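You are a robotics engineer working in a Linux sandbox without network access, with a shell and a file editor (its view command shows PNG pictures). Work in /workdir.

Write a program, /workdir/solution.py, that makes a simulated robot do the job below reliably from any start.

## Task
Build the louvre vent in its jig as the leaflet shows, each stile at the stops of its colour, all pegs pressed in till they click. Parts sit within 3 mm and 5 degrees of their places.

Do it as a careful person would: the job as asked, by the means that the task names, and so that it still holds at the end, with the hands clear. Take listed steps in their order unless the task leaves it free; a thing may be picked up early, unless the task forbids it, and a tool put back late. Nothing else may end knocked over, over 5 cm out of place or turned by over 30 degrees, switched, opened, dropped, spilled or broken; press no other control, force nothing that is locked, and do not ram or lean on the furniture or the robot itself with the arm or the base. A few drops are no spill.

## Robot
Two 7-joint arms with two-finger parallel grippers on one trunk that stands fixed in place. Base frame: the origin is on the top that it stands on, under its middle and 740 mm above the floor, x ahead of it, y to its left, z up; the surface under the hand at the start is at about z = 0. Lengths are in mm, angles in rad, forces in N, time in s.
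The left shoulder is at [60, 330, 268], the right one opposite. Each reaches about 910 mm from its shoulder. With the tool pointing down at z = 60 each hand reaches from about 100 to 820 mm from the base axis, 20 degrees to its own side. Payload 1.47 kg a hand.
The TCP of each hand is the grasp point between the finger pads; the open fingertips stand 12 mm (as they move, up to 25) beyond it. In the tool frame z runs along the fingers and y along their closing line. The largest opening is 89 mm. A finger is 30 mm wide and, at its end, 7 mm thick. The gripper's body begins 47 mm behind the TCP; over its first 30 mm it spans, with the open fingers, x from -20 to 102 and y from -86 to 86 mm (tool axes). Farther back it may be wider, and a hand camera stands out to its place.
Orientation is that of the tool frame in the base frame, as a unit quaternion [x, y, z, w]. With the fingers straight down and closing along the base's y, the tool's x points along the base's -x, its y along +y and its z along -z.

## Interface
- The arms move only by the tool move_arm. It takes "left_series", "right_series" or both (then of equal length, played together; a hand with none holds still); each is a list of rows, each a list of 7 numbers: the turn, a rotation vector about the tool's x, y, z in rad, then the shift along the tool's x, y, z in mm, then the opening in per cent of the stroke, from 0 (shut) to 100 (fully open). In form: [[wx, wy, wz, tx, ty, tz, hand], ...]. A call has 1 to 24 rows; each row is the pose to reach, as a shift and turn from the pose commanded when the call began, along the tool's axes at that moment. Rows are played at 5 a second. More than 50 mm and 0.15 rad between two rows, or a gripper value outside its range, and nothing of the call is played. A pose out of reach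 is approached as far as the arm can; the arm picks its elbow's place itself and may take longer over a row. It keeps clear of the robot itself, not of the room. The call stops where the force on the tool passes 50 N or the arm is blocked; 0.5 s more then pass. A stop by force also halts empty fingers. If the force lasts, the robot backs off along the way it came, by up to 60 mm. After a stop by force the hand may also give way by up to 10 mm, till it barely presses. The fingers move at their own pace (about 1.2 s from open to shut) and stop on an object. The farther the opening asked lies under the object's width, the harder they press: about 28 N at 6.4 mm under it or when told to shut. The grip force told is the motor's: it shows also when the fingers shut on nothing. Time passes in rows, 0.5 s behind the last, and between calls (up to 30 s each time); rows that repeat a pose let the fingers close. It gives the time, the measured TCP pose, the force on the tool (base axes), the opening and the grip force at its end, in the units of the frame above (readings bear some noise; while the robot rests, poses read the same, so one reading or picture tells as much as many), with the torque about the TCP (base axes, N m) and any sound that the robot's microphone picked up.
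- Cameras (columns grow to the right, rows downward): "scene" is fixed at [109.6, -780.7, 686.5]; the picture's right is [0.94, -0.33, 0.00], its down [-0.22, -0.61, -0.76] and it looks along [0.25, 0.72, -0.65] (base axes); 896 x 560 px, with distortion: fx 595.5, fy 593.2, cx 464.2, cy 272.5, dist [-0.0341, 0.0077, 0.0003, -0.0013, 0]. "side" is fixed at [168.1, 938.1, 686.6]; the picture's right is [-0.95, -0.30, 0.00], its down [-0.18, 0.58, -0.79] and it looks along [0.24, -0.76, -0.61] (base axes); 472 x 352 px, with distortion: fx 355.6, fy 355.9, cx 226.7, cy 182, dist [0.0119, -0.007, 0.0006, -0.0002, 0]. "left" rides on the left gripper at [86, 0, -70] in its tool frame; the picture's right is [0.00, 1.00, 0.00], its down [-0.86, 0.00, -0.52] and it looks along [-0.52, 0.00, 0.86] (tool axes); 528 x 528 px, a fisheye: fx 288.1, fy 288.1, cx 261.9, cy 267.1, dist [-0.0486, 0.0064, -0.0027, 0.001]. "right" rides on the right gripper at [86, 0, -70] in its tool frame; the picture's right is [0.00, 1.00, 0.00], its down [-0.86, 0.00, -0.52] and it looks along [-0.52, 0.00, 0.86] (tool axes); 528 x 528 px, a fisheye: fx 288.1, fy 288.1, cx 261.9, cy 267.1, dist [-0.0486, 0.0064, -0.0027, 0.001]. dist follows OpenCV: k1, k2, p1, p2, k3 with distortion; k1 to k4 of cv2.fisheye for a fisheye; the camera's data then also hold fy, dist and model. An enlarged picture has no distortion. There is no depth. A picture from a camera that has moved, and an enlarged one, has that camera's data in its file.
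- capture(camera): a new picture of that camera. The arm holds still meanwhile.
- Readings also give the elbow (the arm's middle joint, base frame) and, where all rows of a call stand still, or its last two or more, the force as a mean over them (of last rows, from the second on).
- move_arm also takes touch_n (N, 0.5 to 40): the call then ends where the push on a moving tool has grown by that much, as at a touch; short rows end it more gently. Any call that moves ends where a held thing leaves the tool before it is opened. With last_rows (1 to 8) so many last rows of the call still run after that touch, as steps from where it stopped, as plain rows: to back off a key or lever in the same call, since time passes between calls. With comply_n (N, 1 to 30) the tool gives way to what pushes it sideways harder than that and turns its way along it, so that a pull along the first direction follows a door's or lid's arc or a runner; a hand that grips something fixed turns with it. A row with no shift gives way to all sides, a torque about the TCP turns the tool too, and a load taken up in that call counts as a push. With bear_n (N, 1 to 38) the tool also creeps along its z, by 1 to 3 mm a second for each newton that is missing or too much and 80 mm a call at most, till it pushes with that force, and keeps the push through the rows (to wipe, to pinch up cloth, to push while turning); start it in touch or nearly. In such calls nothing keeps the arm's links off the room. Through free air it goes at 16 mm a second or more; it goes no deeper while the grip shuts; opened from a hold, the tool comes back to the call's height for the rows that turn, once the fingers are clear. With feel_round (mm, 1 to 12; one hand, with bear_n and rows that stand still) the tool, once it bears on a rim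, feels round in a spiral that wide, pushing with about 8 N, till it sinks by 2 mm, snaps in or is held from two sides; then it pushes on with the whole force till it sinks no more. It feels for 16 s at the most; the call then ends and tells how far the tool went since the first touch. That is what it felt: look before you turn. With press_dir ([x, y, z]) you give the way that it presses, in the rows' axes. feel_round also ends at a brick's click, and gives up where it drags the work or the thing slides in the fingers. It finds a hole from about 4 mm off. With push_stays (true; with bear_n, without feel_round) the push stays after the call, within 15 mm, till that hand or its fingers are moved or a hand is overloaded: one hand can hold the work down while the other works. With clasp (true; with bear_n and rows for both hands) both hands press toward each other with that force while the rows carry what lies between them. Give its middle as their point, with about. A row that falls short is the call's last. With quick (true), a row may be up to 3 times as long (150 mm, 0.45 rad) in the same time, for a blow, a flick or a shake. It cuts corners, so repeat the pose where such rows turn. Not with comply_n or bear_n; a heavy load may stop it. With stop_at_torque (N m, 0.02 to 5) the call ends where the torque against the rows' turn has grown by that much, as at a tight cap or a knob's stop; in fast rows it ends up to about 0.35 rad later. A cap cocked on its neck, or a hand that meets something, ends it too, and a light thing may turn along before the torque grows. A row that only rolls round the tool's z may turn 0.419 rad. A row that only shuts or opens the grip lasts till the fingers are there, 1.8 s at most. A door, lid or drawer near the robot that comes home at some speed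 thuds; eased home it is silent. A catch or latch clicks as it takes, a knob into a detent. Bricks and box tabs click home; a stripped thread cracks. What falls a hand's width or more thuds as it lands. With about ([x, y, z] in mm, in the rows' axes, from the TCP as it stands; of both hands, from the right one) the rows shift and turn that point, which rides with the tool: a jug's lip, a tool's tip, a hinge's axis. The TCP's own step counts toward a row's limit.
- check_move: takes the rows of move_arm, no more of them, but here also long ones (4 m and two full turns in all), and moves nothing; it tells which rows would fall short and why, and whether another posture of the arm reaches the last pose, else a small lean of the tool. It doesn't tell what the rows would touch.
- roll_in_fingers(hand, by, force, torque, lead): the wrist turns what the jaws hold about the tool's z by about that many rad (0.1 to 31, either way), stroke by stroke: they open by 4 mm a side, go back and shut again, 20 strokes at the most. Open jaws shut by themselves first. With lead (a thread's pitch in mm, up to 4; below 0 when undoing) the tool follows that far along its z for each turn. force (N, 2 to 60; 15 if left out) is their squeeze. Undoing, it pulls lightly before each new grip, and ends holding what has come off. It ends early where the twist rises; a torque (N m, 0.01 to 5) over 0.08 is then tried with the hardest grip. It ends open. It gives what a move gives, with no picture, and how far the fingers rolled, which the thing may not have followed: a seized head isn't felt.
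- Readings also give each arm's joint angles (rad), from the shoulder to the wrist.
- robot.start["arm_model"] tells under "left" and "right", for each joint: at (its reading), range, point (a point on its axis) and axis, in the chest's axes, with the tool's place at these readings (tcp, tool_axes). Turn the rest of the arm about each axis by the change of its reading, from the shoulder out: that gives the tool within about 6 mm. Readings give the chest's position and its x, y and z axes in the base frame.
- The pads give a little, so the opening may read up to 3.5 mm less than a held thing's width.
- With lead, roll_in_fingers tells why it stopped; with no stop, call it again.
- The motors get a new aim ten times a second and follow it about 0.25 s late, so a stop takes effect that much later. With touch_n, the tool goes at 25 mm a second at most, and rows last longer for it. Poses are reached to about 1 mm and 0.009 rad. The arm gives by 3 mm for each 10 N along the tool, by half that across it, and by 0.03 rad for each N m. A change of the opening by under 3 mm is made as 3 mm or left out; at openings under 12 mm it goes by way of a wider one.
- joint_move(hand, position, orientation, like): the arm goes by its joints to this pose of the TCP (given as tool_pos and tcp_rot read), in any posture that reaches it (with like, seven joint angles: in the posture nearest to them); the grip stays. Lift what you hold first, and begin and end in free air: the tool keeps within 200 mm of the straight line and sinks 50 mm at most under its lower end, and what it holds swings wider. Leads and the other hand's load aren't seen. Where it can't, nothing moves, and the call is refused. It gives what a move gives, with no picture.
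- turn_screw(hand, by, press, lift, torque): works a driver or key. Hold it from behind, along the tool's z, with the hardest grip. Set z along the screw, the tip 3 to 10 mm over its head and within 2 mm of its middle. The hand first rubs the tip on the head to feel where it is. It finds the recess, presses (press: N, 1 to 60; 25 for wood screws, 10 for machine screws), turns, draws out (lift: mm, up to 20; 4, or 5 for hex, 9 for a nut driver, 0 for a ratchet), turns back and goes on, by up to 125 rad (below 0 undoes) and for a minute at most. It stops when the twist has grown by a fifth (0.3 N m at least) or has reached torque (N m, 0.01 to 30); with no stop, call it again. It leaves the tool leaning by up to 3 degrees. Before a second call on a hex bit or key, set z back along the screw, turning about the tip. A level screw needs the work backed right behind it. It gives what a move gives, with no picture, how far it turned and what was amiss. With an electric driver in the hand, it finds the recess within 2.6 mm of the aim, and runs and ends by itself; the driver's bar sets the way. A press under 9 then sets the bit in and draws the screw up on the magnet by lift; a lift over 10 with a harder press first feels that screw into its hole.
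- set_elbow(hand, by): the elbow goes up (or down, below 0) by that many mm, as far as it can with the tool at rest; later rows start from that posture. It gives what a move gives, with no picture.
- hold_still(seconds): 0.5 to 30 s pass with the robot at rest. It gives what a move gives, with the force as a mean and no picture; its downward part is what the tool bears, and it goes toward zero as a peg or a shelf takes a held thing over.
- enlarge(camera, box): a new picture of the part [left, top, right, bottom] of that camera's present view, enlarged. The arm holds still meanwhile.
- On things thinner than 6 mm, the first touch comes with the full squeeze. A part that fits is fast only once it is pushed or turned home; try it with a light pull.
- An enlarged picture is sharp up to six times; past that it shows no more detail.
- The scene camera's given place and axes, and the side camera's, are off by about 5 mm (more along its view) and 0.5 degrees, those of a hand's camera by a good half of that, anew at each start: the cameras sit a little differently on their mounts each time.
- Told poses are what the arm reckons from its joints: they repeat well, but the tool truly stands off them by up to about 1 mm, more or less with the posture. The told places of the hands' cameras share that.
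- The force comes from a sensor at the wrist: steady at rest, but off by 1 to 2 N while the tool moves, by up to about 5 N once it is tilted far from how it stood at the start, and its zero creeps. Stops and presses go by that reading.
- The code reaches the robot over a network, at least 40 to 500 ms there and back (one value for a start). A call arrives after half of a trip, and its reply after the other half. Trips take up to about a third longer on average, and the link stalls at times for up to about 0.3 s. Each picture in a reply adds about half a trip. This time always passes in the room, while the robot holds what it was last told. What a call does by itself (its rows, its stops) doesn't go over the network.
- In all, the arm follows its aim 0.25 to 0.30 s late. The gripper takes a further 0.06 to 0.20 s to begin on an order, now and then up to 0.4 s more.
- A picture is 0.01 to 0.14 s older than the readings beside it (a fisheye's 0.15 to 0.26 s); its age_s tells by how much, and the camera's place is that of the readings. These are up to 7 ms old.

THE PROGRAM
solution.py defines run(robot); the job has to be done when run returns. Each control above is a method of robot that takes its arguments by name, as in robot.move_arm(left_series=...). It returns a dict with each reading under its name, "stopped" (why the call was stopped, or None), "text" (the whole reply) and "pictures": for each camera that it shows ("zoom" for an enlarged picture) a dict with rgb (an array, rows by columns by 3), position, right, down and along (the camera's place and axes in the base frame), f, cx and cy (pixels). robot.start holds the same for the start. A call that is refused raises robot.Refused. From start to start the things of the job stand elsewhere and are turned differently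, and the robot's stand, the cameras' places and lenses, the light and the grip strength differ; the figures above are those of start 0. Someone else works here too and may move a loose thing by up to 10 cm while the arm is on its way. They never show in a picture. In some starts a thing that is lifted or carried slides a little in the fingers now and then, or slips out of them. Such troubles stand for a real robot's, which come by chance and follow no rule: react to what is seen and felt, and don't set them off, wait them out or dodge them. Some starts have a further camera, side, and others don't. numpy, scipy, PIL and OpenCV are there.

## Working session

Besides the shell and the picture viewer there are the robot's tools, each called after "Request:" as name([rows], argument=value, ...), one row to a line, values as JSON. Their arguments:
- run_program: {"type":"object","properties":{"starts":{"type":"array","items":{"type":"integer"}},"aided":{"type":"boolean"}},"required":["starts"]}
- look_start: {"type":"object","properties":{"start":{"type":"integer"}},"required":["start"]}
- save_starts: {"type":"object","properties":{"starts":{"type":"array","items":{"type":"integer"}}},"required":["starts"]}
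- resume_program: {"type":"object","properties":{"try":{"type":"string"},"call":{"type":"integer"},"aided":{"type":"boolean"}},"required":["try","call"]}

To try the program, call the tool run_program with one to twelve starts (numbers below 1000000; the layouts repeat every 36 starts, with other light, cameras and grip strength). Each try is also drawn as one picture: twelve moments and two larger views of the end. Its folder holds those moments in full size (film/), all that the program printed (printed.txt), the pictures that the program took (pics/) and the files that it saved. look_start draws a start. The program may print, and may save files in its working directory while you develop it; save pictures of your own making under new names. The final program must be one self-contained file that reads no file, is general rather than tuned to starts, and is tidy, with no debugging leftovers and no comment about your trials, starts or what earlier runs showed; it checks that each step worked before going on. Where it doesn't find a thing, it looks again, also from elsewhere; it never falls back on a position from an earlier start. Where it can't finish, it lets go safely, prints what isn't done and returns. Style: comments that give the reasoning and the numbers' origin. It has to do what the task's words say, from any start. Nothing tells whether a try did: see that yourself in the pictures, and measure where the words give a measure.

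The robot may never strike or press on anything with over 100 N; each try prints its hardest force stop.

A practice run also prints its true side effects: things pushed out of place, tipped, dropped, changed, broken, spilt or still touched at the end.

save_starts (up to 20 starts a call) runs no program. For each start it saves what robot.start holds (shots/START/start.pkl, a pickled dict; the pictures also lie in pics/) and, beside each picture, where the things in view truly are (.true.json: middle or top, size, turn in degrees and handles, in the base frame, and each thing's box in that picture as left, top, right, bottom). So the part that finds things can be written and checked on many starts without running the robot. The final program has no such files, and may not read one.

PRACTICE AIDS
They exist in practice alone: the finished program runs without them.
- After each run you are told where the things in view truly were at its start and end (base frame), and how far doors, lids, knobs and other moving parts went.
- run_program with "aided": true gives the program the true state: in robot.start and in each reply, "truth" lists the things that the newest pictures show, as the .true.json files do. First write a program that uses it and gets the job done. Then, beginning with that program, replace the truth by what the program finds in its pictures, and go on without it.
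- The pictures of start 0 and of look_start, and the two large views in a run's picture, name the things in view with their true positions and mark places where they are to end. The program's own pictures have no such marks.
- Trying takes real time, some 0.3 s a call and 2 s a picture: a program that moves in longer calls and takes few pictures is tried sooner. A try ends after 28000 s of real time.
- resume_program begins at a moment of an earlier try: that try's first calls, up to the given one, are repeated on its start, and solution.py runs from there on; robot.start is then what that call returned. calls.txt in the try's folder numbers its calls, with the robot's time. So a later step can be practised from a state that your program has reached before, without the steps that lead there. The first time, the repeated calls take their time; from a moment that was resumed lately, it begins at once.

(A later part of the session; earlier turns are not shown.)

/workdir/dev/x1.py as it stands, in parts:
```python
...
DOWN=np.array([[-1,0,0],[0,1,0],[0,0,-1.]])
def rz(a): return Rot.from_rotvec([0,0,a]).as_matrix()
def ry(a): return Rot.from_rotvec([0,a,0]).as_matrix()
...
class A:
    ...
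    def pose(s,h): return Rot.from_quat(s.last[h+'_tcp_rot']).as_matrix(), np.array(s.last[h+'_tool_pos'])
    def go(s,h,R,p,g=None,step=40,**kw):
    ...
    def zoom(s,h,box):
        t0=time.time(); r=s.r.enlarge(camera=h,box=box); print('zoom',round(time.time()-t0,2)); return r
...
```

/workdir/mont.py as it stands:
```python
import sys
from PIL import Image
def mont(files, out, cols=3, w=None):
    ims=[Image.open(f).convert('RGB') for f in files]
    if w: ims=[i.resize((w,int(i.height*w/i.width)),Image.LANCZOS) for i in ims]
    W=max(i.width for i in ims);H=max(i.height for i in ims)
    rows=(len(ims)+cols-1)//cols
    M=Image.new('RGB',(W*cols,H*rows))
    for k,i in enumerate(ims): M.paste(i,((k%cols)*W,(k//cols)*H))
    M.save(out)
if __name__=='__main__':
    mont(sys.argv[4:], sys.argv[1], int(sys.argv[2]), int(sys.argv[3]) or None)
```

View /workdir/pics/m1.png

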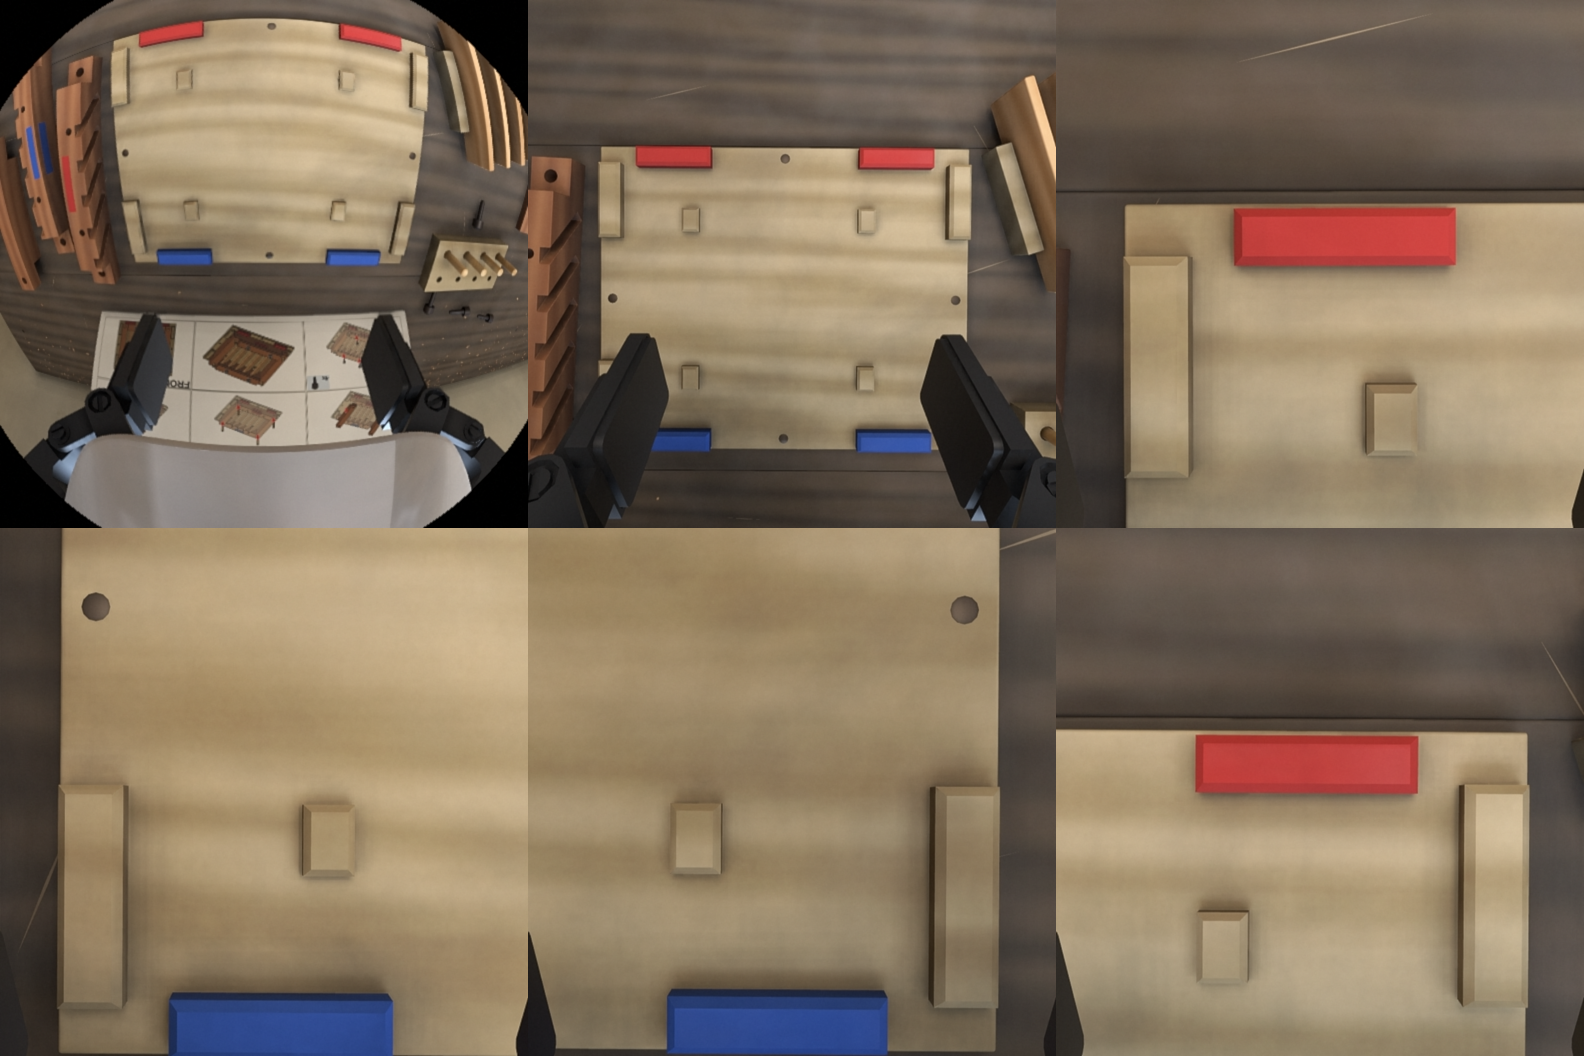

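View /workdir/pics/m2.png

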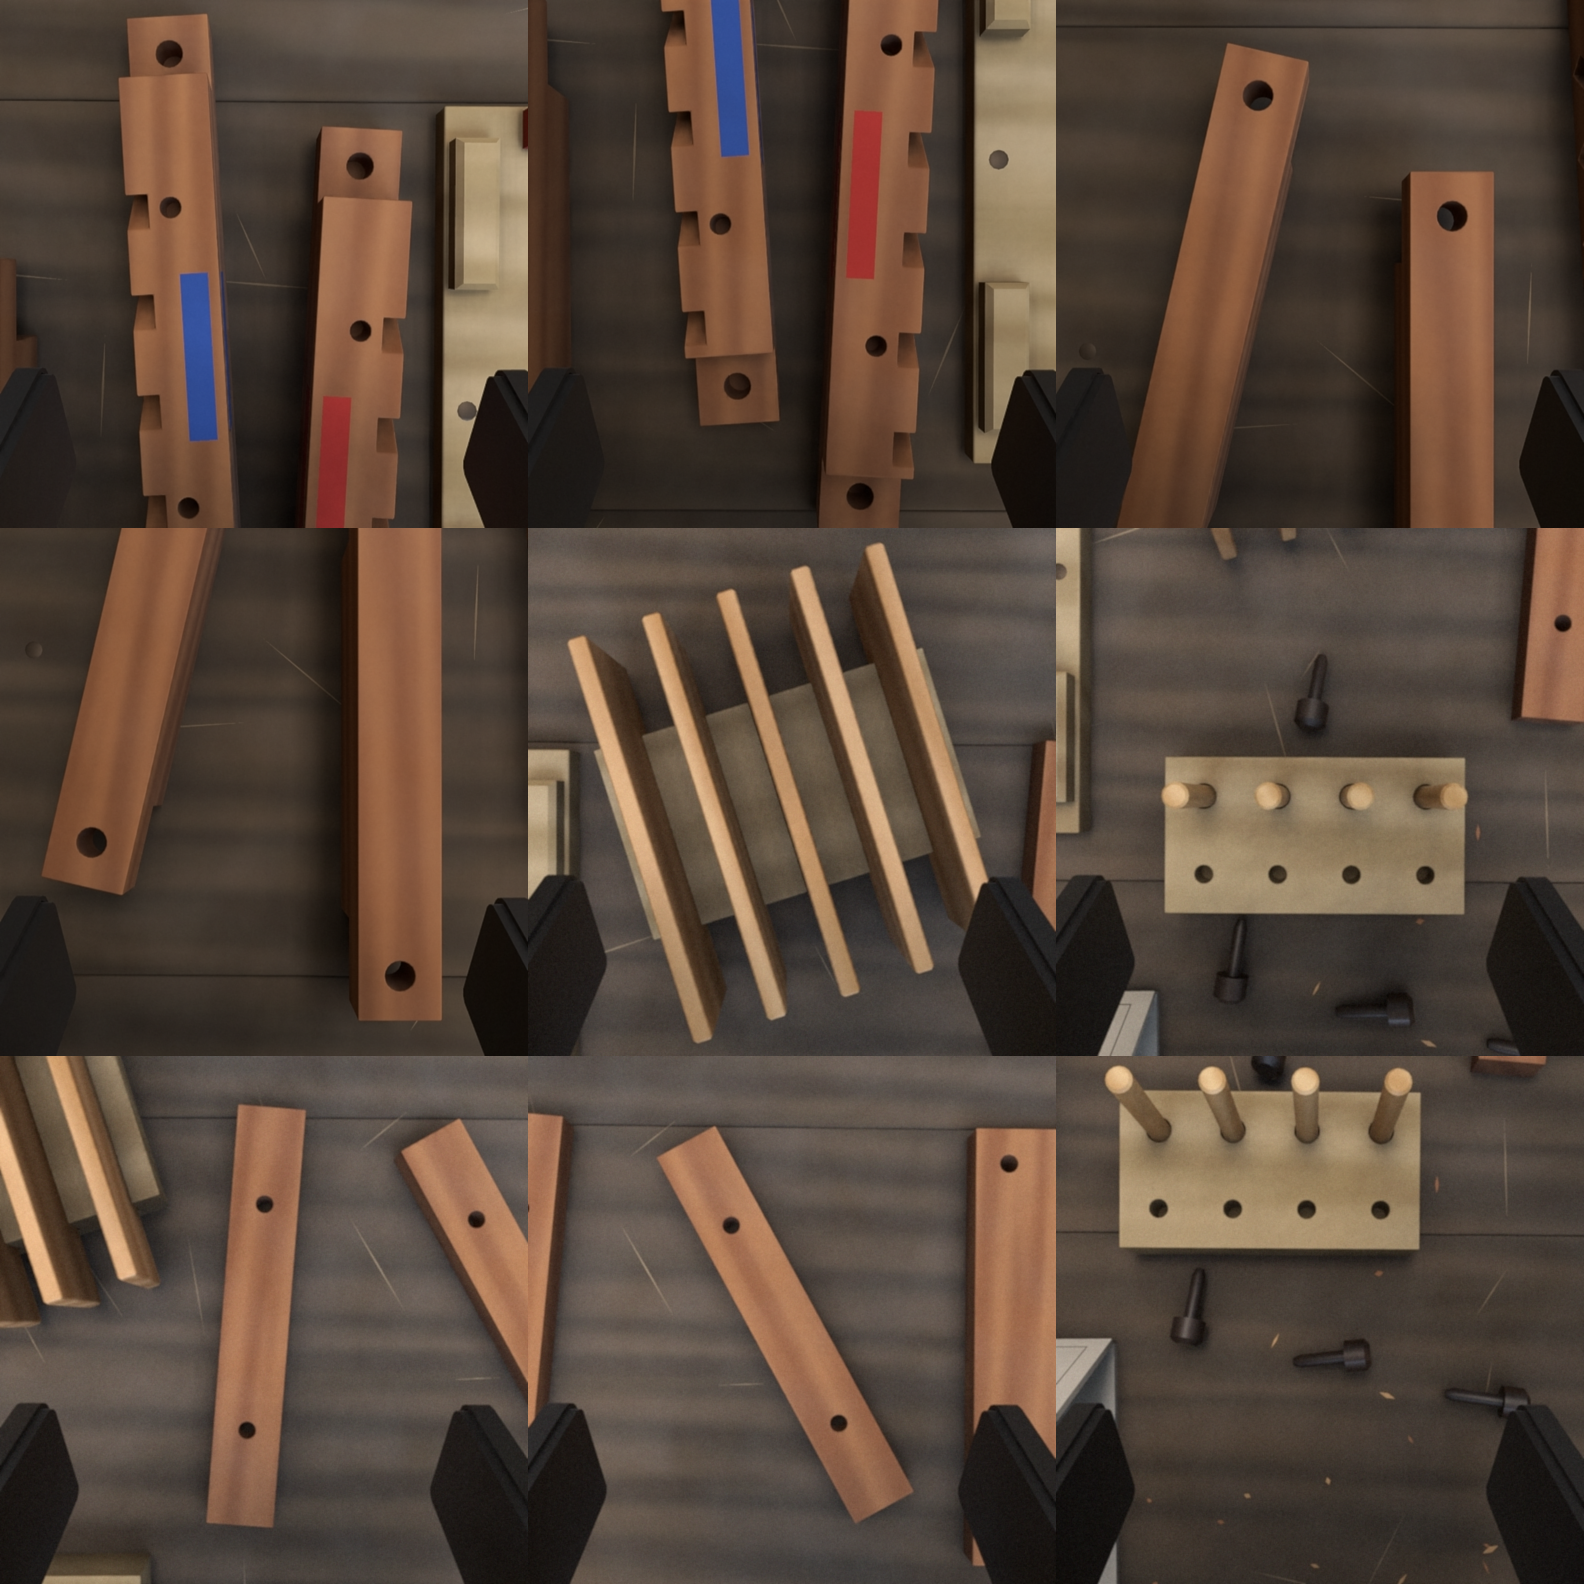

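```bash
cd /workdir; cat > dev/cv.py <<'EOF'
import json,numpy as np,cv2
from PIL import Image
class Pic:
    def __init__(s,f):
        s.rgb=np.array(Image.open(f).convert('RGB')); d=json.load(open(f[:-4]+'.json')); s.d=d
        s.p=np.array(d['position']); s.R=np.array([d['right'],d['down'],d['along']]).T; s.f=d['f']; s.c=np.array([d['cx'],d['cy']])
    def ray(s,uv): 
        v=s.R@np.array([*((np.array(uv,float)-s.c)/s.f),1]); return v/np.linalg.norm(v)
    def at(s,uv,z): v=s.ray(uv); return s.p+v*(z-s.p[2])/v[2]
    def proj(s,P): q=(np.asarray(P,float)-s.p)@s.R; return q[...,:2]/q[...,2:]*s.f+s.c
def tri(*obs):
    A=np.zeros((3,3));b=np.zeros(3)
    for P,uv in obs:
        v=P.ray(uv);M=np.eye(3)-np.outer(v,v);A+=M;b+=M@P.p
    return np.linalg.solve(A,b)
EOF
cat > dev/m1.py <<'EOF'
import sys; sys.path.insert(0,'dev')
from cv import *
np.set_printoptions(precision=1,suppress=True)
P={n:Pic(f'runs/003_start0/pics/{n:03d}_zoom.png') for n in (5,8,10,12,15,17,20,22,24,27,29,31,34,36)}
for n in P: print(n,P[n].p,P[n].f,P[n].c)
print('screw L',tri((P[5],(613-528,298)),(P[10],(95,606-528)),(P[20],(998-528,159)),(P[17],(467,410))))
print('screw R',tri((P[5],(955-528,300)),(P[12],(964-528,609-528))))
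for z in (8,):
  print('screws',[P[5].at(u,z) for u in ((613-528,298),(955-528,300),(785-528,158),(783-528,438))])
  print('corners',P[8].at((1126-1056,205),z),P[15].at((1527-1056,733-528),z),P[10].at((60,1052-528),z),P[12].at((995-528,1050-528),z))
print('blue stile top hole',tri((P[17],(188,507)),(P[20],(720-528,223))))
print('red stile top hole',tri((P[17],(360,330)),(P[20],(891-528,45))))
for z in (38.5,):
  print('blue',[P[17].at(u,z) for u in ((119,78),(206,73),(170,207),(188,507),(180,274),(208,273),(190,441),(217,439),(126,196),(148,194),(150,228),(128,231),(132,296),(154,295),(156,328),(134,331))])
  print('blue2',[P[20].at((u[0]-528,u[1]),z) for u in ((686,358),(773,352),(720,223),(684,311),(704,310),(706,343),(686,345))])
  print('blue lap',[P[17].at(u,z-20) for u in ((127,19),(207,14),(169,54))],[P[20].at((u[0]-528,u[1]),z-20) for u in ((700,425),(779,420),(737,385))])
  print('red',[P[17].at(u,z) for u in ((324,197),(412,201),(360,330),(384,317),(405,318),(382,352),(404,353))])
  print('red2',[P[20].at((u[0]-528,u[1]),z) for u in ((826,474),(913,479),(876,345),(891,45),(894,432),(916,433),(892,465),(914,467))])
  print('rail',[P[22].at((u[0]-1056,u[1]),z) for u in ((1410,172),(1493,172),(1452,215))],[P[24].at((u[0],u[1]-528),z) for u in ((358,1020),(441,1020),(400,975))])
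print('block hole',tri((P[29],(1203-1056,874-528)),(P[36],(1158-1056,1208-1056))))
print('peg top',tri((P[29],(1176-1056,796-528)),(P[36],(1119-1056,1080-1056))))
zb=tri((P[29],(1203-1056,874-528)),(P[36],(1158-1056,1208-1056)))[2]
print('block',[P[29].at((u[0]-1056,u[1]-528),zb) for u in ((1165,757),(1465,758),(1165,912),(1464,914),(1203,874),(1277,874),(1351,874),(1425,875),(1273,796))])
print('bead',[P[31].at((u[0],u[1]-1056),12) for u in ((238,1105),(305,1109),(207,1522),(273,1527),(264,1204),(247,1430))])
print('bead hole',tri((P[31],(476,1219-1056)),(P[34],(731-528,1225-1056))))
EOF
python3 dev/m1.py
```

```text
5 [337.9  18.6 299.1] 353.4 [259.  270.8]
8 [257.9 -80.3 200. ] 686.3 [257.7 272.8]
10 [418.3 -79.5 199.2] 686.3 [257.7 272.8]
12 [419.  109.1 200.7] 686.3 [257.7 272.8]
15 [258.4 109.7 199.3] 686.3 [257.7 272.8]
17 [ 307.6 -210.8  230.1] 544.5 [258.4 271.7]
20 [ 407.6 -210.4  230.7] 544.5 [258.4 271.7]
22 [ 338.1 -369.8  229.2] 544.5 [258.4 271.7]
24 [ 439.8 -371.   229.2] 544.5 [258.4 271.7]
27 [259.4 270.2 230.2] 437.9 [258.9 271.1]
29 [469.9 280.7 229.9] 437.9 [258.9 271.1]
31 [334.  402.4 230.3] 437.9 [258.9 271.1]
34 [336.1 534.5 231.3] 437.9 [258.9 271.1]
36 [557.7 300.8 230.6] 437.9 [258.9 271.1]
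screw L [ 363.9 -124.3    6.3]
screw R [364.6 159.8   5.7]
screws [array([ 363., -123.,    8.]), array([364.3, 158.9,   8. ]), array([247.7,  18.2,   8. ]), array([478.7,  17. ,   8. ])]
corners [ 238.8 -133.7    8. ] [239.6 169.2   8. ] [ 488.7 -133.9    8. ] [489.1 168.1   8. ]
blue stile top hole [ 391.7 -235.1   36.2]
red stile top hole [ 328.6 -173.8   35.8]
blue [array([ 239.8, -259.6,   38.5]), array([ 238. , -229.1,   38.5]), array([ 285.1, -241.7,   38.5]), array([ 390.7, -235.2,   38.5]), array([ 308.7, -238.1,   38.5]), array([ 308.3, -228.3,   38.5]), array([ 367.5, -234.5,   38.5]), array([ 366.8, -225. ,   38.5]), array([ 281.3, -257.1,   38.5]), array([ 280.6, -249.4,   38.5]), array([ 292.5, -248.7,   38.5]), array([ 293.6, -256.4,   38.5]), array([ 316.5, -255. ,   38.5]), array([ 316.1, -247.2,   38.5]), array([ 327.7, -246.5,   38.5]), array([ 328.8, -254.3,   38.5])]
blue2 [array([ 439.6, -246.7,   38.5]), array([ 437.6, -216. ,   38.5]), array([ 391.9, -234.4,   38.5]), array([ 422.9, -247.3,   38.5]), array([ 422.6, -240.3,   38.5]), array([ 434.3, -239.6,   38.5]), array([ 435. , -246.7,   38.5])]
blue lap [array([ 209.8, -261.7,   18.5]), array([ 207.8, -230.6,   18.5]), array([ 223.4, -245.3,   18.5])] [array([ 469.1, -245.2,   18.5]), array([ 467.3, -214.3,   18.5]), array([ 453.5, -230.7,   18.5])]
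red [array([ 281.5, -187.5,   38.5]), array([ 282.9, -156.5,   38.5]), array([ 328.3, -174.7,   38.5]), array([ 323.7, -166.3,   38.5]), array([ 324.1, -158.9,   38.5]), array([ 336.1, -167. ,   38.5]), array([ 336.4, -159.2,   38.5])]
red2 [array([ 480.9, -197.4,   38.5]), array([ 482.8, -166.7,   38.5]), array([ 435.3, -179.6,   38.5]), array([ 329.7, -173.9,   38.5]), array([ 466.1, -173.3,   38.5]), array([ 466.5, -165.5,   38.5]), array([ 477.8, -174.1,   38.5]), array([ 478.5, -166.3,   38.5])]
rail [array([ 303.3, -336.2,   38.5]), array([ 303.3, -307.2,   38.5]), array([ 318.4, -321.6,   38.5])] [array([ 516.4, -335.1,   38.5]), array([ 516.4, -305.9,   38.5]), array([ 500.7, -320.4,   38.5])]
block hole [504.1 228.8  29.2]
peg top [468.7 229.6  70.8]
block [array([450.4, 211.2,  29.2]), array([451.1, 348.7,  29.2]), array([521.6, 211.2,  29.2]), array([522.5, 348.2,  29.2]), array([504.1, 228.6,  29.2]), array([504.1, 262.6,  29.2]), array([504.2, 296.5,  29.2]), array([504.6, 330.4,  29.2]), array([468.4, 260.8,  29.2])]
bead [array([225.8, 393.6,  12. ]), array([227.8, 426.9,  12. ]), array([433.5, 377.4,  12. ]), array([436.2, 410.5,  12. ]), array([274.8, 406.4,  12. ]), array([387.4, 397.6,  12. ])]
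bead hole [285.  507.3  21.5]
```

```bash
cd /workdir; python3 - <<'EOF'
s=open('dev/x1.py').read()
open('dev/base.py','w').write(s[:s.index('def run')])
EOF
cat dev/base.py > solution.py; cat >> solution.py <<'EOF'
def run(robot):
    a=A(robot)
    def rel(h,rows,**kw):
        R0,p0=a.pose(h)
        a.last=robot.move_arm(**{h+'_series':rows},**kw)
        R1,p1=a.pose(h)
        print('rel',rows[-1][:6],len(rows),'->',np.round(Rot.from_matrix(R0.T@R1).as_rotvec(),4),np.round(R0.T@(p1-p0),2),a.last['clock'],a.last[h+'_force'],a.last['stopped'])
    a.go('right',rz(-1.57)@DOWN,[360,0,200])
    for k in range(2): rel('right',[[0,0,0,0,0,0,100]])
    a.last=robot.hold_still(seconds=1); print(a.last['right_tool_pos'])
    for d in (0.2,0.2,0.2,0.2,-0.2,-0.2,-0.2,0.5,0.5,-0.5,-0.5,1,-1,3,-3,10,-10): rel('right',[[0,0,0,d,0,0,100]])
    for d in (0.2,0.2,0.2,-0.2,-0.2,1,-1): rel('right',[[0,0,0,0,d,0,100]]*3)
    for d in (5,5,5,5,-20): rel('right',[[0,0,0,0,0,d,100]])
    for d in (0.003,0.003,0.003,-0.003,-0.003,0.02): rel('right',[[0,0,d,0,0,0,100]])
    print(robot.check_move(right_series=[[0,0,0,0,500,0,100],[0,0,0,900,0,0,100]]))
    def cam(h,c,R,g=None): a.go(h,R,np.array(c)-R@[86,0,-70],g)
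    # side view of the red stile's grooves: camera on +y side looking toward -y
    R=rz(-np.pi/2)@ry(np.radians(-15))@DOWN
    cam('right',[383,-30,170],R); a.zoom('right',[154,154,374,374]); a.zoom('right',[214,214,314,314])
    for g in (0,20):
        a.last=robot.move_arm(right_series=[[0,0,0,0,0,0,g]]*3); a.g['right']=g
        print(a.last['right_finger_gap'],a.last['right_gripper_force'])
        robot.capture(camera='right'); a.zoom('right',[184,270,344,430])
        robot.enlarge(camera='side',box=[180,40,340,200]); robot.enlarge(camera='scene',box=[340,20,620,300])
    R=rz(-np.pi/2)@ry(np.radians(31))@DOWN
    cam('left',[421,280,170],R); a.zoom('left',[220,220,308,308])
EOF
```

```text
(no output)
```

Request:
run_program(starts=[0])

```text
start 0: the program ran to its end; ended at 52 s after 55 calls; force stops 0; side effects: none; picture: runs/004_start0/film.png
truly, at the start (base frame, mm): red-marked stile middle [383.0, -179.0, 20.0], turned -3.0 degrees; lapped rail middle [411.0, -323.0, 20.0], turned 90.0 degrees; cover bead middle [335.0, 402.0, 6.0], turned -4.0 degrees; blue-marked stile middle [339.0, -241.0, 20.0], turned 4.0 degrees; lapped rail middle [366.0, -413.0, 20.0], turned 77.0 degrees; cover bead middle [335.0, 534.0, 6.0], turned -151.0 degrees; louvre slat middle [242.0, 328.0, 30.0], turned 93.0 degrees; louvre slat middle [251.0, 300.0, 30.0], turned 93.0 degrees; louvre slat middle [261.0, 271.0, 30.0], turned 93.0 degrees; louvre slat middle [270.0, 242.0, 30.0], turned 93.0 degrees; louvre slat middle [279.0, 214.0, 30.0], turned 93.0 degrees; corner peg middle [472.0, 331.0, 35.0], turned -90.0 degrees; button peg middle [597.0, 386.0, 6.0], turned -50.0 degrees; corner peg middle [472.0, 297.0, 35.0], turned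 -90.0 degrees; button peg middle [421.0, 280.0, 6.0], turned 124.0 degrees; corner peg middle [472.0, 263.0, 35.0], turned -90.0 degrees
truly, at the end (base frame, mm): red-marked stile middle [383.0, -179.0, 20.0], turned -3.0 degrees; lapped rail middle [411.0, -323.0, 20.0], turned 90.0 degrees; cover bead middle [335.0, 402.0, 6.0], turned -4.0 degrees; blue-marked stile middle [339.0, -241.0, 20.0], turned 4.0 degrees; lapped rail middle [366.0, -413.0, 20.0], turned 77.0 degrees; cover bead middle [335.0, 534.0, 6.0], turned -151.0 degrees; louvre slat middle [242.0, 328.0, 30.0], turned 93.0 degrees; louvre slat middle [251.0, 300.0, 30.0], turned 93.0 degrees; louvre slat middle [261.0, 271.0, 30.0], turned 93.0 degrees; louvre slat middle [270.0, 242.0, 30.0], turned 93.0 degrees; louvre slat middle [279.0, 214.0, 30.0], turned 93.0 degrees; corner peg middle [472.0, 331.0, 35.0], turned -90.0 degrees; button peg middle [597.0, 386.0, 6.0], turned -50.0 degrees; corner peg middle [472.0, 297.0, 35.0], turned -90.0 degrees; button peg middle [421.0, 280.0, 6.0], turned 124.0 degrees; corner peg middle [472.0, 263.0, 35.0], turned -90.0 degrees
0, 0, 0] 1 -> [ 0.0014 -0.0014  0.    ] [10.2  -0.69 -0.27] 21.0 [0.0, -0.1, 0.0] None
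rel [0, 0, 0, -10, 0, 0] 1 -> [-0.      0.0028 -0.    ] [-10.2    0.49  -0.02] 21.9 [-0.1, 0.0, -0.3] None
rel [0, 0, 0, 0, 0.2, 0] 3 -> [ 0.     -0.0028  0.    ] [ 0.3  0.1 -0.2] 23.2 [0.0, 0.1, -0.1] None
rel [0, 0, 0, 0, 0.2, 0] 3 -> [0. 0. 0.] [0. 0. 0.] 24.5 [0.1, 0.0, -0.1] None
rel [0, 0, 0, 0, 0.2, 0] 3 -> [-0.0014  0.0014 -0.    ] [0. 0. 0.] 25.8 [0.1, 0.1, -0.2] None
rel [0, 0, 0, 0, -0.2, 0] 3 -> [0. 0. 0.] [0. 0. 0.] 27.1 [0.1, 0.1, 0.1] None
rel [0, 0, 0, 0, -0.2, 0] 3 -> [0. 0. 0.] [0. 0. 0.] 28.4 [0.2, -0.1, -0.2] None
rel [0, 0, 0, 0, 1, 0] 3 -> [ 0.0014 -0.0014  0.    ] [-0.3  1.1  0.1] 29.7 [-0.1, -0.1, 0.0] None
rel [0, 0, 0, 0, -1, 0] 3 -> [-0.0014  0.0014 -0.    ] [ 0.4 -1.1  0. ] 30.9 [0.1, 0.2, -0.1] None
rel [0, 0, 0, 0, 0, 5] 1 -> [ 0.0014 -0.0014  0.    ] [0.09 0.3  4.9 ] 31.8 [0.1, -0.2, 0.0] None
rel [0, 0, 0, 0, 0, 5] 1 -> [0. 0. 0.] [-0.21 -0.29  5.4 ] 32.7 [0.0, -0.2, -0.2] None
rel [0, 0, 0, 0, 0, 5] 1 -> [0. 0. 0.] [0.09 0.21 4.2 ] 33.6 [0.1, 0.0, 0.0] None
rel [0, 0, 0, 0, 0, 5] 1 -> [0. 0. 0.] [-0.11 -0.29  5.6 ] 34.5 [-0.1, -0.1, 0.0] None
rel [0, 0, 0, 0, 0, -20] 1 -> [-0.0014  0.0014 -0.    ] [  0.03  -0.13 -20.3 ] 35.3 [-0.1, 0.0, 0.1] None
rel [0, 0, 0.003, 0, 0, 0] 1 -> [0. 0. 0.] [-0.3  0.4 -0.1] 36.2 [-0.1, 0.1, -0.1] None
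rel [0, 0, 0.003, 0, 0, 0] 1 -> [ 0.0014 -0.0014  0.0085] [-0.1 -0.   0.1] 37.1 [-0.1, -0.1, -0.4] None
rel [0, 0, 0.003, 0, 0, 0] 1 -> [0. 0. 0.] [0. 0. 0.] 38.0 [-0.1, 0.1, -0.1] None
rel [0, 0, -0.003, 0, 0, 0] 1 -> [0. 0. 0.] [0. 0. 0.] 38.9 [0.0, 0.0, -0.3] None
rel [0, 0, -0.003, 0, 0, 0] 1 -> [0. 0. 0.] [0. 0. 0.] 39.8 [-0.1, 0.0, -0.2] None
rel [0, 0, 0.02, 0, 0, 0] 1 -> [-0.      0.      0.0127] [0. 0. 0.] 40.7 [0.0, 0.0, -0.2] None
{'stopped': None, 'text': 'right hand would fall short: row 1, 2 (row 1: the arm is stretched; short by 179.0 mm and 0.0 rad; no clear posture reaches the last pose from here)', 'right hand would fall short': 'row 1, 2 (row 1: the arm is stretched; short by 179.0 mm and 0.0 rad; no clear posture reaches the last pose from here)', 'pictures': {}}
go right 4 err [-0.1   0.19 -0.34] [-0.002  -0.0004 -0.0028] None [] 42.3 1.07 [0.689, -0.028, -0.031, 2.375, -0.253, 0.972, -0.747]
zoom 0.93
zoom 0.86
0.0 22.9
zoom 0.96
18.0 0.1
zoom 0.78
go left 13 err [ 0.9   2.36 40.99] [-0.0605 -0.0664  0.2288] None [] 51.9 2.64 [2.356, -1.761, -1.234, 2.231, -1.539, 2.428, -3.058]
zoom 1.3
```

```bash
cd /workdir; head -22 runs/004_start0/printed.txt; P=runs/004_start0/pics; python3 mont.py pics/m1.png 4 500 $(ls $P/*.png | sed -n '5,$p')
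```

```text
go right 13 err [-0.4  0.1 -0.7] [ 0.0028  0.     -0.0008] None [] 3.3 2.42 [0.806, -0.049, 0.026, 2.182, 0.005, 1.007, -0.74]
rel [0, 0, 0, 0, 0, 0] 1 -> [ 0.0014 -0.0014 -0.0014] [-0.3  0.5 -0.3] 4.2 [0.1, 0.1, 0.1] None
rel [0, 0, 0, 0, 0, 0] 1 -> [0. 0. 0.] [ 0.  -0.  -0.1] 5.0 [0.1, -0.2, 0.0] None
[360.1, -0.2, 199.7]
rel [0, 0, 0, 0.2, 0, 0] 1 -> [0. 0. 0.] [0. 0. 0.] 7.5 [0.3, 0.0, 0.0] None
rel [0, 0, 0, 0.2, 0, 0] 1 -> [0. 0. 0.] [0. 0. 0.] 8.4 [0.3, 0.0, 0.1] None
rel [0, 0, 0, 0.2, 0, 0] 1 -> [0. 0. 0.] [1.1 0.3 0. ] 9.3 [0.3, -0.1, 0.1] None
rel [0, 0, 0, 0.2, 0, 0] 1 -> [-0.0014  0.0014 -0.    ] [-0.1 -0.   0.1] 10.2 [0.2, -0.2, 0.1] None
rel [0, 0, 0, -0.2, 0, 0] 1 -> [ 0.0014 -0.0014  0.    ] [0. 0. 0.] 11.1 [0.1, -0.1, 0.0] None
rel [0, 0, 0, -0.2, 0, 0] 1 -> [0. 0. 0.] [0. 0. 0.] 12.0 [0.1, -0.1, -0.1] None
rel [0, 0, 0, -0.2, 0, 0] 1 -> [0. 0. 0.] [0. 0. 0.] 12.9 [0.1, -0.2, 0.1] None
rel [0, 0, 0, 0.5, 0, 0] 1 -> [-0.0014  0.0014 -0.    ] [ 0.  -0.  -0.1] 13.8 [0.1, 0.0, 0.1] None
rel [0, 0, 0, 0.5, 0, 0] 1 -> [0. 0. 0.] [0. 0. 0.] 14.6 [0.1, -0.2, -0.1] None
rel [0, 0, 0, -0.5, 0, 0] 1 -> [0. 0. 0.] [-0.  -0.   0.1] 15.5 [0.1, -0.3, -0.1] None
rel [0, 0, 0, -0.5, 0, 0] 1 -> [ 0.0014 -0.0014  0.    ] [0. 0. 0.] 16.4 [0.1, -0.1, 0.1] None
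rel [0, 0, 0, 1, 0, 0] 1 -> [-0.0014  0.0014 -0.    ] [ 0.  -0.  -0.1] 17.5 [0.2, 0.0, 0.0] None
rel [0, 0, 0, -1, 0, 0] 1 -> [0. 0. 0.] [0. 0. 0.] 18.4 [-0.1, -0.1, 0.0] None
rel [0, 0, 0, 3, 0, 0] 1 -> [ 0.0014 -0.0014  0.    ] [ 2.3  -0.2   0.21] 19.2 [0.1, -0.2, -0.1] None
rel [0, 0, 0, -3, 0, 0] 1 -> [-0.0014  0.0014 -0.    ] [-3.2  0.1 -0. ] 20.1 [0.0, -0.1, -0.2] None
rel [0, 0, 0, 10, 0, 0] 1 -> [ 0.0014 -0.0014  0.    ] [10.2  -0.69 -0.27] 21.0 [0.0, -0.1, 0.0] None
rel [0, 0, 0, -10, 0, 0] 1 -> [-0.      0.0028 -0.    ] [-10.2    0.49  -0.02] 21.9 [-0.1, 0.0, -0.3] None
rel [0, 0, 0, 0, 0.2, 0] 3 -> [ 0.     -0.0028  0.    ] [ 0.3  0.1 -0.2] 23.2 [0.0, 0.1, -0.1] None
```

View /workdir/pics/m1.png

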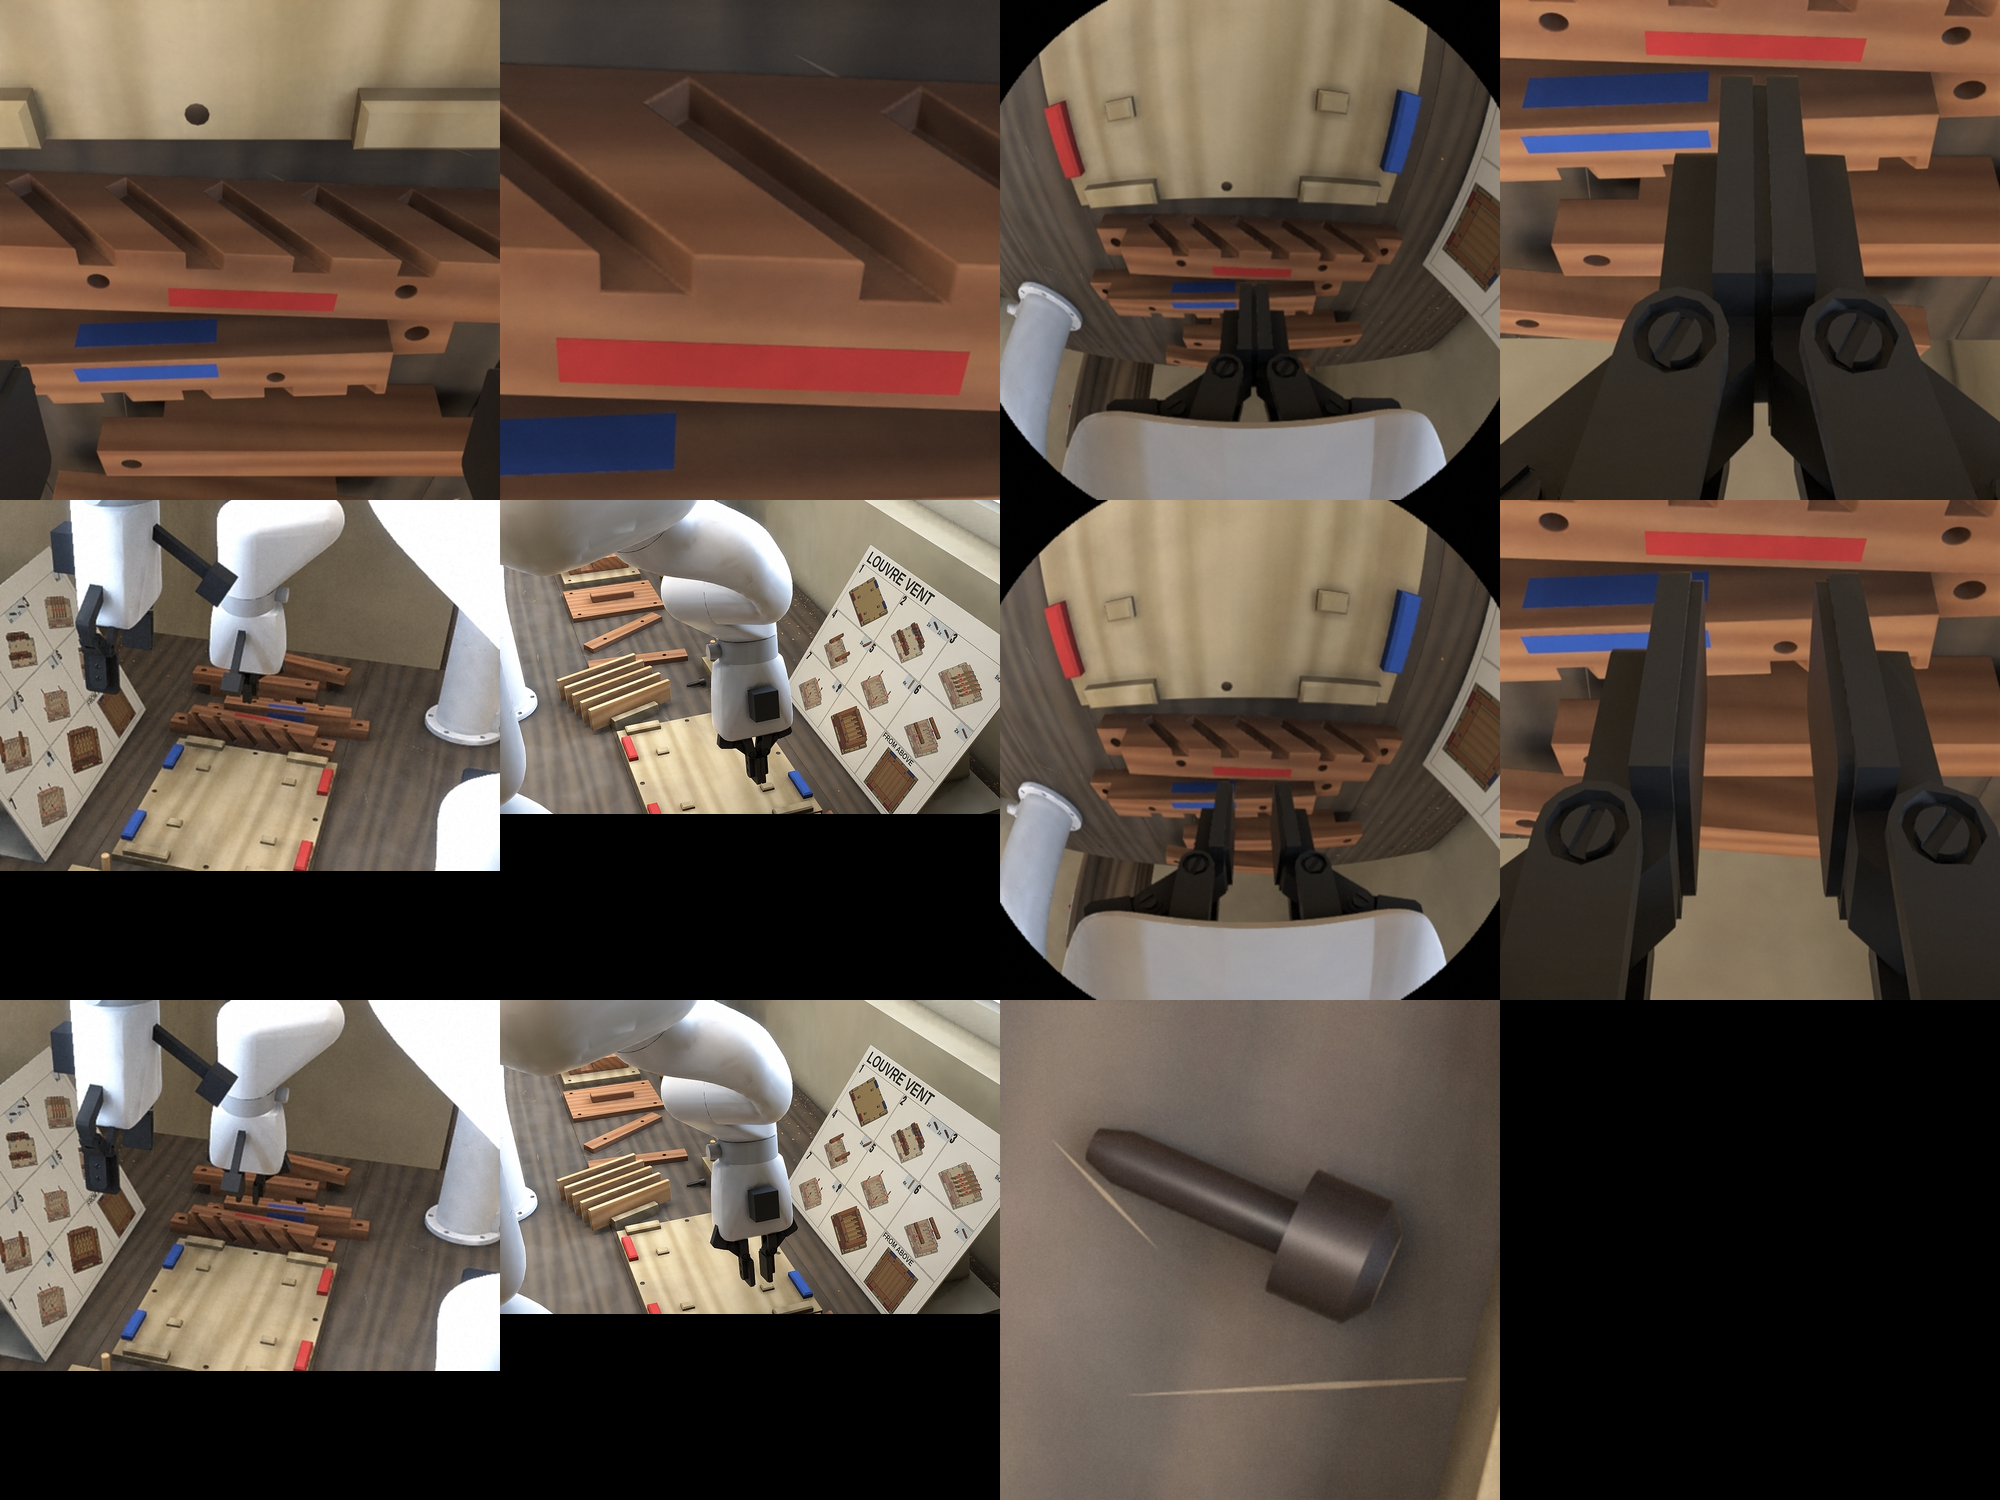

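```bash
mkdir -p /workdir/src; cd /workdir; cat > src/a_head.py <<'EOF'
"""Builds the louvre vent in its jig."""
import itertools

import cv2
import numpy as np
from scipy import ndimage
from scipy.spatial.transform import Rotation

# ---------------------------------------------------------------------------------------------
# Poses: 4 x 4 matrices in mm, in the base frame unless said otherwise
# ---------------------------------------------------------------------------------------------

EX, EY, EZ = np.eye(3)


def pose(position=(0, 0, 0), rotation=np.eye(3)):
    matrix = np.eye(4)
    matrix[:3, :3] = rotation
    matrix[:3, 3] = position
    return matrix


def shift(x=0.0, y=0.0, z=0.0):
    return pose((x, y, z))


def turn(axis, angle=1.0):
    return pose(rotation=cv2.Rodrigues(np.asarray(axis, float) * angle)[0])


def flat(x, y, z, yaw):
    return shift(x, y, z) @ turn(EZ, yaw)


def inv(matrix):
    return np.linalg.inv(matrix)


def apply(matrix, points):
    return np.asarray(points, float) @ matrix[:3, :3].T + matrix[:3, 3]


def rotvec(matrix):
    return Rotation.from_matrix(matrix[:3, :3]).as_rotvec()


def from_six(six):
    """The pose of a rotation vector and a shift, in the order of a row of move_arm."""
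    return shift(*six[3:]) @ turn(six[:3])


def to_six(matrix):
    return np.r_[rotvec(matrix), matrix[:3, 3]]


def yaw_of(matrix):
    return np.arctan2(matrix[1, 0], matrix[0, 0])


def wrap(angle):
    return (angle + np.pi) % (2 * np.pi) - np.pi


def unit(vector):
    return vector / np.maximum(np.linalg.norm(vector, axis=-1, keepdims=True), 1e-9)


def apart(a, b):
    return np.linalg.norm(a[:3, 3] - b[:3, 3])


DOWN = turn(EY, np.pi)          # the tool with its fingers down and its camera toward -x
HALF_TURN = turn(EZ, np.pi)


class Trouble(Exception):
    """A step did not work."""

EOF
cat > dev/x2.py <<'EOF'

CAMERA=np.array([86,0,-70.])
class Arm:
    def __init__(s,robot,side):
        s.robot=robot; s.side=side; s.read(robot.start); s.aim=s.tool.copy(); s.gap=88.8
        m=robot.start['arm_model'][side]; s.shoulder=np.array(m['point'][0])
    def read(s,r):
        s.tool=pose(r[s.side+'_tool_pos'],Rotation.from_quat(r[s.side+'_tcp_rot']).as_matrix()); s.q=np.array(r[s.side+'_joint angles']); s.reply=r
    def split(s,T):
        z=T[:3,2]; ax=np.cross(-EZ,z); lean=unit(ax)*np.arccos(np.clip(-z[2],-1,1))
        psi=yaw_of(turn(-lean)@T@DOWN)
        d=T[:3,3]-150*z-s.shoulder
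        az=np.arctan2(d[1],d[0])
        return lean, az-np.pi-wrap(az-psi-np.pi)
    def go(s,T):
        l0,y0=s.split(s.aim); l1,y1=s.split(T)
        n=int(np.ceil(max(apart(s.aim,T)/40,(np.linalg.norm(l1-l0)+abs(y1-y0))/0.14,1)))
        P=[shift(*(s.aim[:3,3]*(1-f)+T[:3,3]*f))@turn(l0*(1-f)+l1*f)@turn(EZ,y0*(1-f)+y1*f)@DOWN for f in np.arange(1,n+1)/n]
        for k in range(0,n,20):
            rows=[[*map(float,to_six(inv(s.aim)@p)),s.gap/0.888] for p in P[k:k+20]]
            s.read(s.robot.move_arm(**{s.side+'_series':rows})); s.aim=P[k:k+20][-1]
        print(s.side,n,np.round(to_six(inv(T)@s.tool),3),s.q,s.reply['stopped'])
def viewpose(target,dist,yaw,lean):
    # camera 'lean' rad off vertical, tool yaw
    R=turn(EZ,yaw)@turn(EY,np.radians(31.2)-lean)@DOWN
    along=R[:3,:3]@np.array([-0.518,0,0.855])
    return pose(np.array(target)-dist*along-R[:3,:3]@CAMERA,R[:3,:3])
def run(robot):
    R=Arm(robot,'right'); L=Arm(robot,'left')
    L.go(flat(300,400,300,-np.pi)@DOWN)
    J=[364,18,8]
    for yaw,lean,d in ((0,0.2,330),(-1.57,0.2,330),(-1.57,0.6,280),(-3.14,0.2,330),(-4.7,0.2,330),(-4.7,0.6,280)):
        R.go(viewpose(J,d,yaw,lean)); robot.capture(camera='right'); robot.enlarge(camera='right',box=[114,100,414,400])
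    for x,y in ((280,-70),(448,-70),(448,105),(280,105)):
        for yaw in (-4.7,):
            R.go(viewpose([x,y,8],200,yaw,0.5)); robot.enlarge(camera='right',box=[134,134,394,394])
    for yaw,lean in ((-4.7,0.5),(-3.14,0.1),(-1.57,0.7),(0,0.1)):
        R.go(viewpose([361,-210,30],290,yaw,lean)); robot.enlarge(camera='right',box=[114,100,414,400])
    for x in (320,440):
        R.go(viewpose([x,-179,30],170,-1.57,0.7)); robot.enlarge(camera='right',box=[144,124,384,364])
    for yaw,lean in ((-1.57,0.7),(-4.7,0.8)):
        R.go(viewpose([390,-370,30],260,yaw,lean)); robot.enlarge(camera='right',box=[114,100,414,400])
    R.go(flat(300,-350,300,-np.pi)@DOWN)
    for yaw,lean,d in ((-1.57,0.2,330),(-1.57,0.6,280),(-3.14,0.2,330),(-4.7,0.2,330),(-4.7,0.6,280),(-6.0,0.2,330)):
        L.go(viewpose(J,d,yaw,lean)); robot.capture(camera='left'); robot.enlarge(camera='left',box=[114,100,414,400])
    for yaw,lean in ((-4.7,0.6),(-3.14,0.8),(-1.57,0.6)):
        L.go(viewpose([261,271,30],260,yaw,lean)); robot.enlarge(camera='left',box=[144,124,384,364])
    for yaw,lean in ((-1.57,0.7),(-4.7,0.6),):
        L.go(viewpose([485,280,30],220,yaw,lean)); robot.enlarge(camera='left',box=[164,164,364,364])
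    L.go(viewpose([335,402,10],240,-4.7,0.3)); robot.enlarge(camera='left',box=[134,124,394,384])
    L.go(viewpose([597,386,6],170,-4.7,0.1)); robot.enlarge(camera='left',box=[220,220,308,308])
    # deadband
    T=flat(330,200,200,-np.pi)@DOWN
    L.go(T)
    for k in range(14): L.go(shift(0.3*k,0.2*k,0)@T)
EOF
cat src/a_head.py dev/x2.py > solution.py
```

```text
(no output)
```

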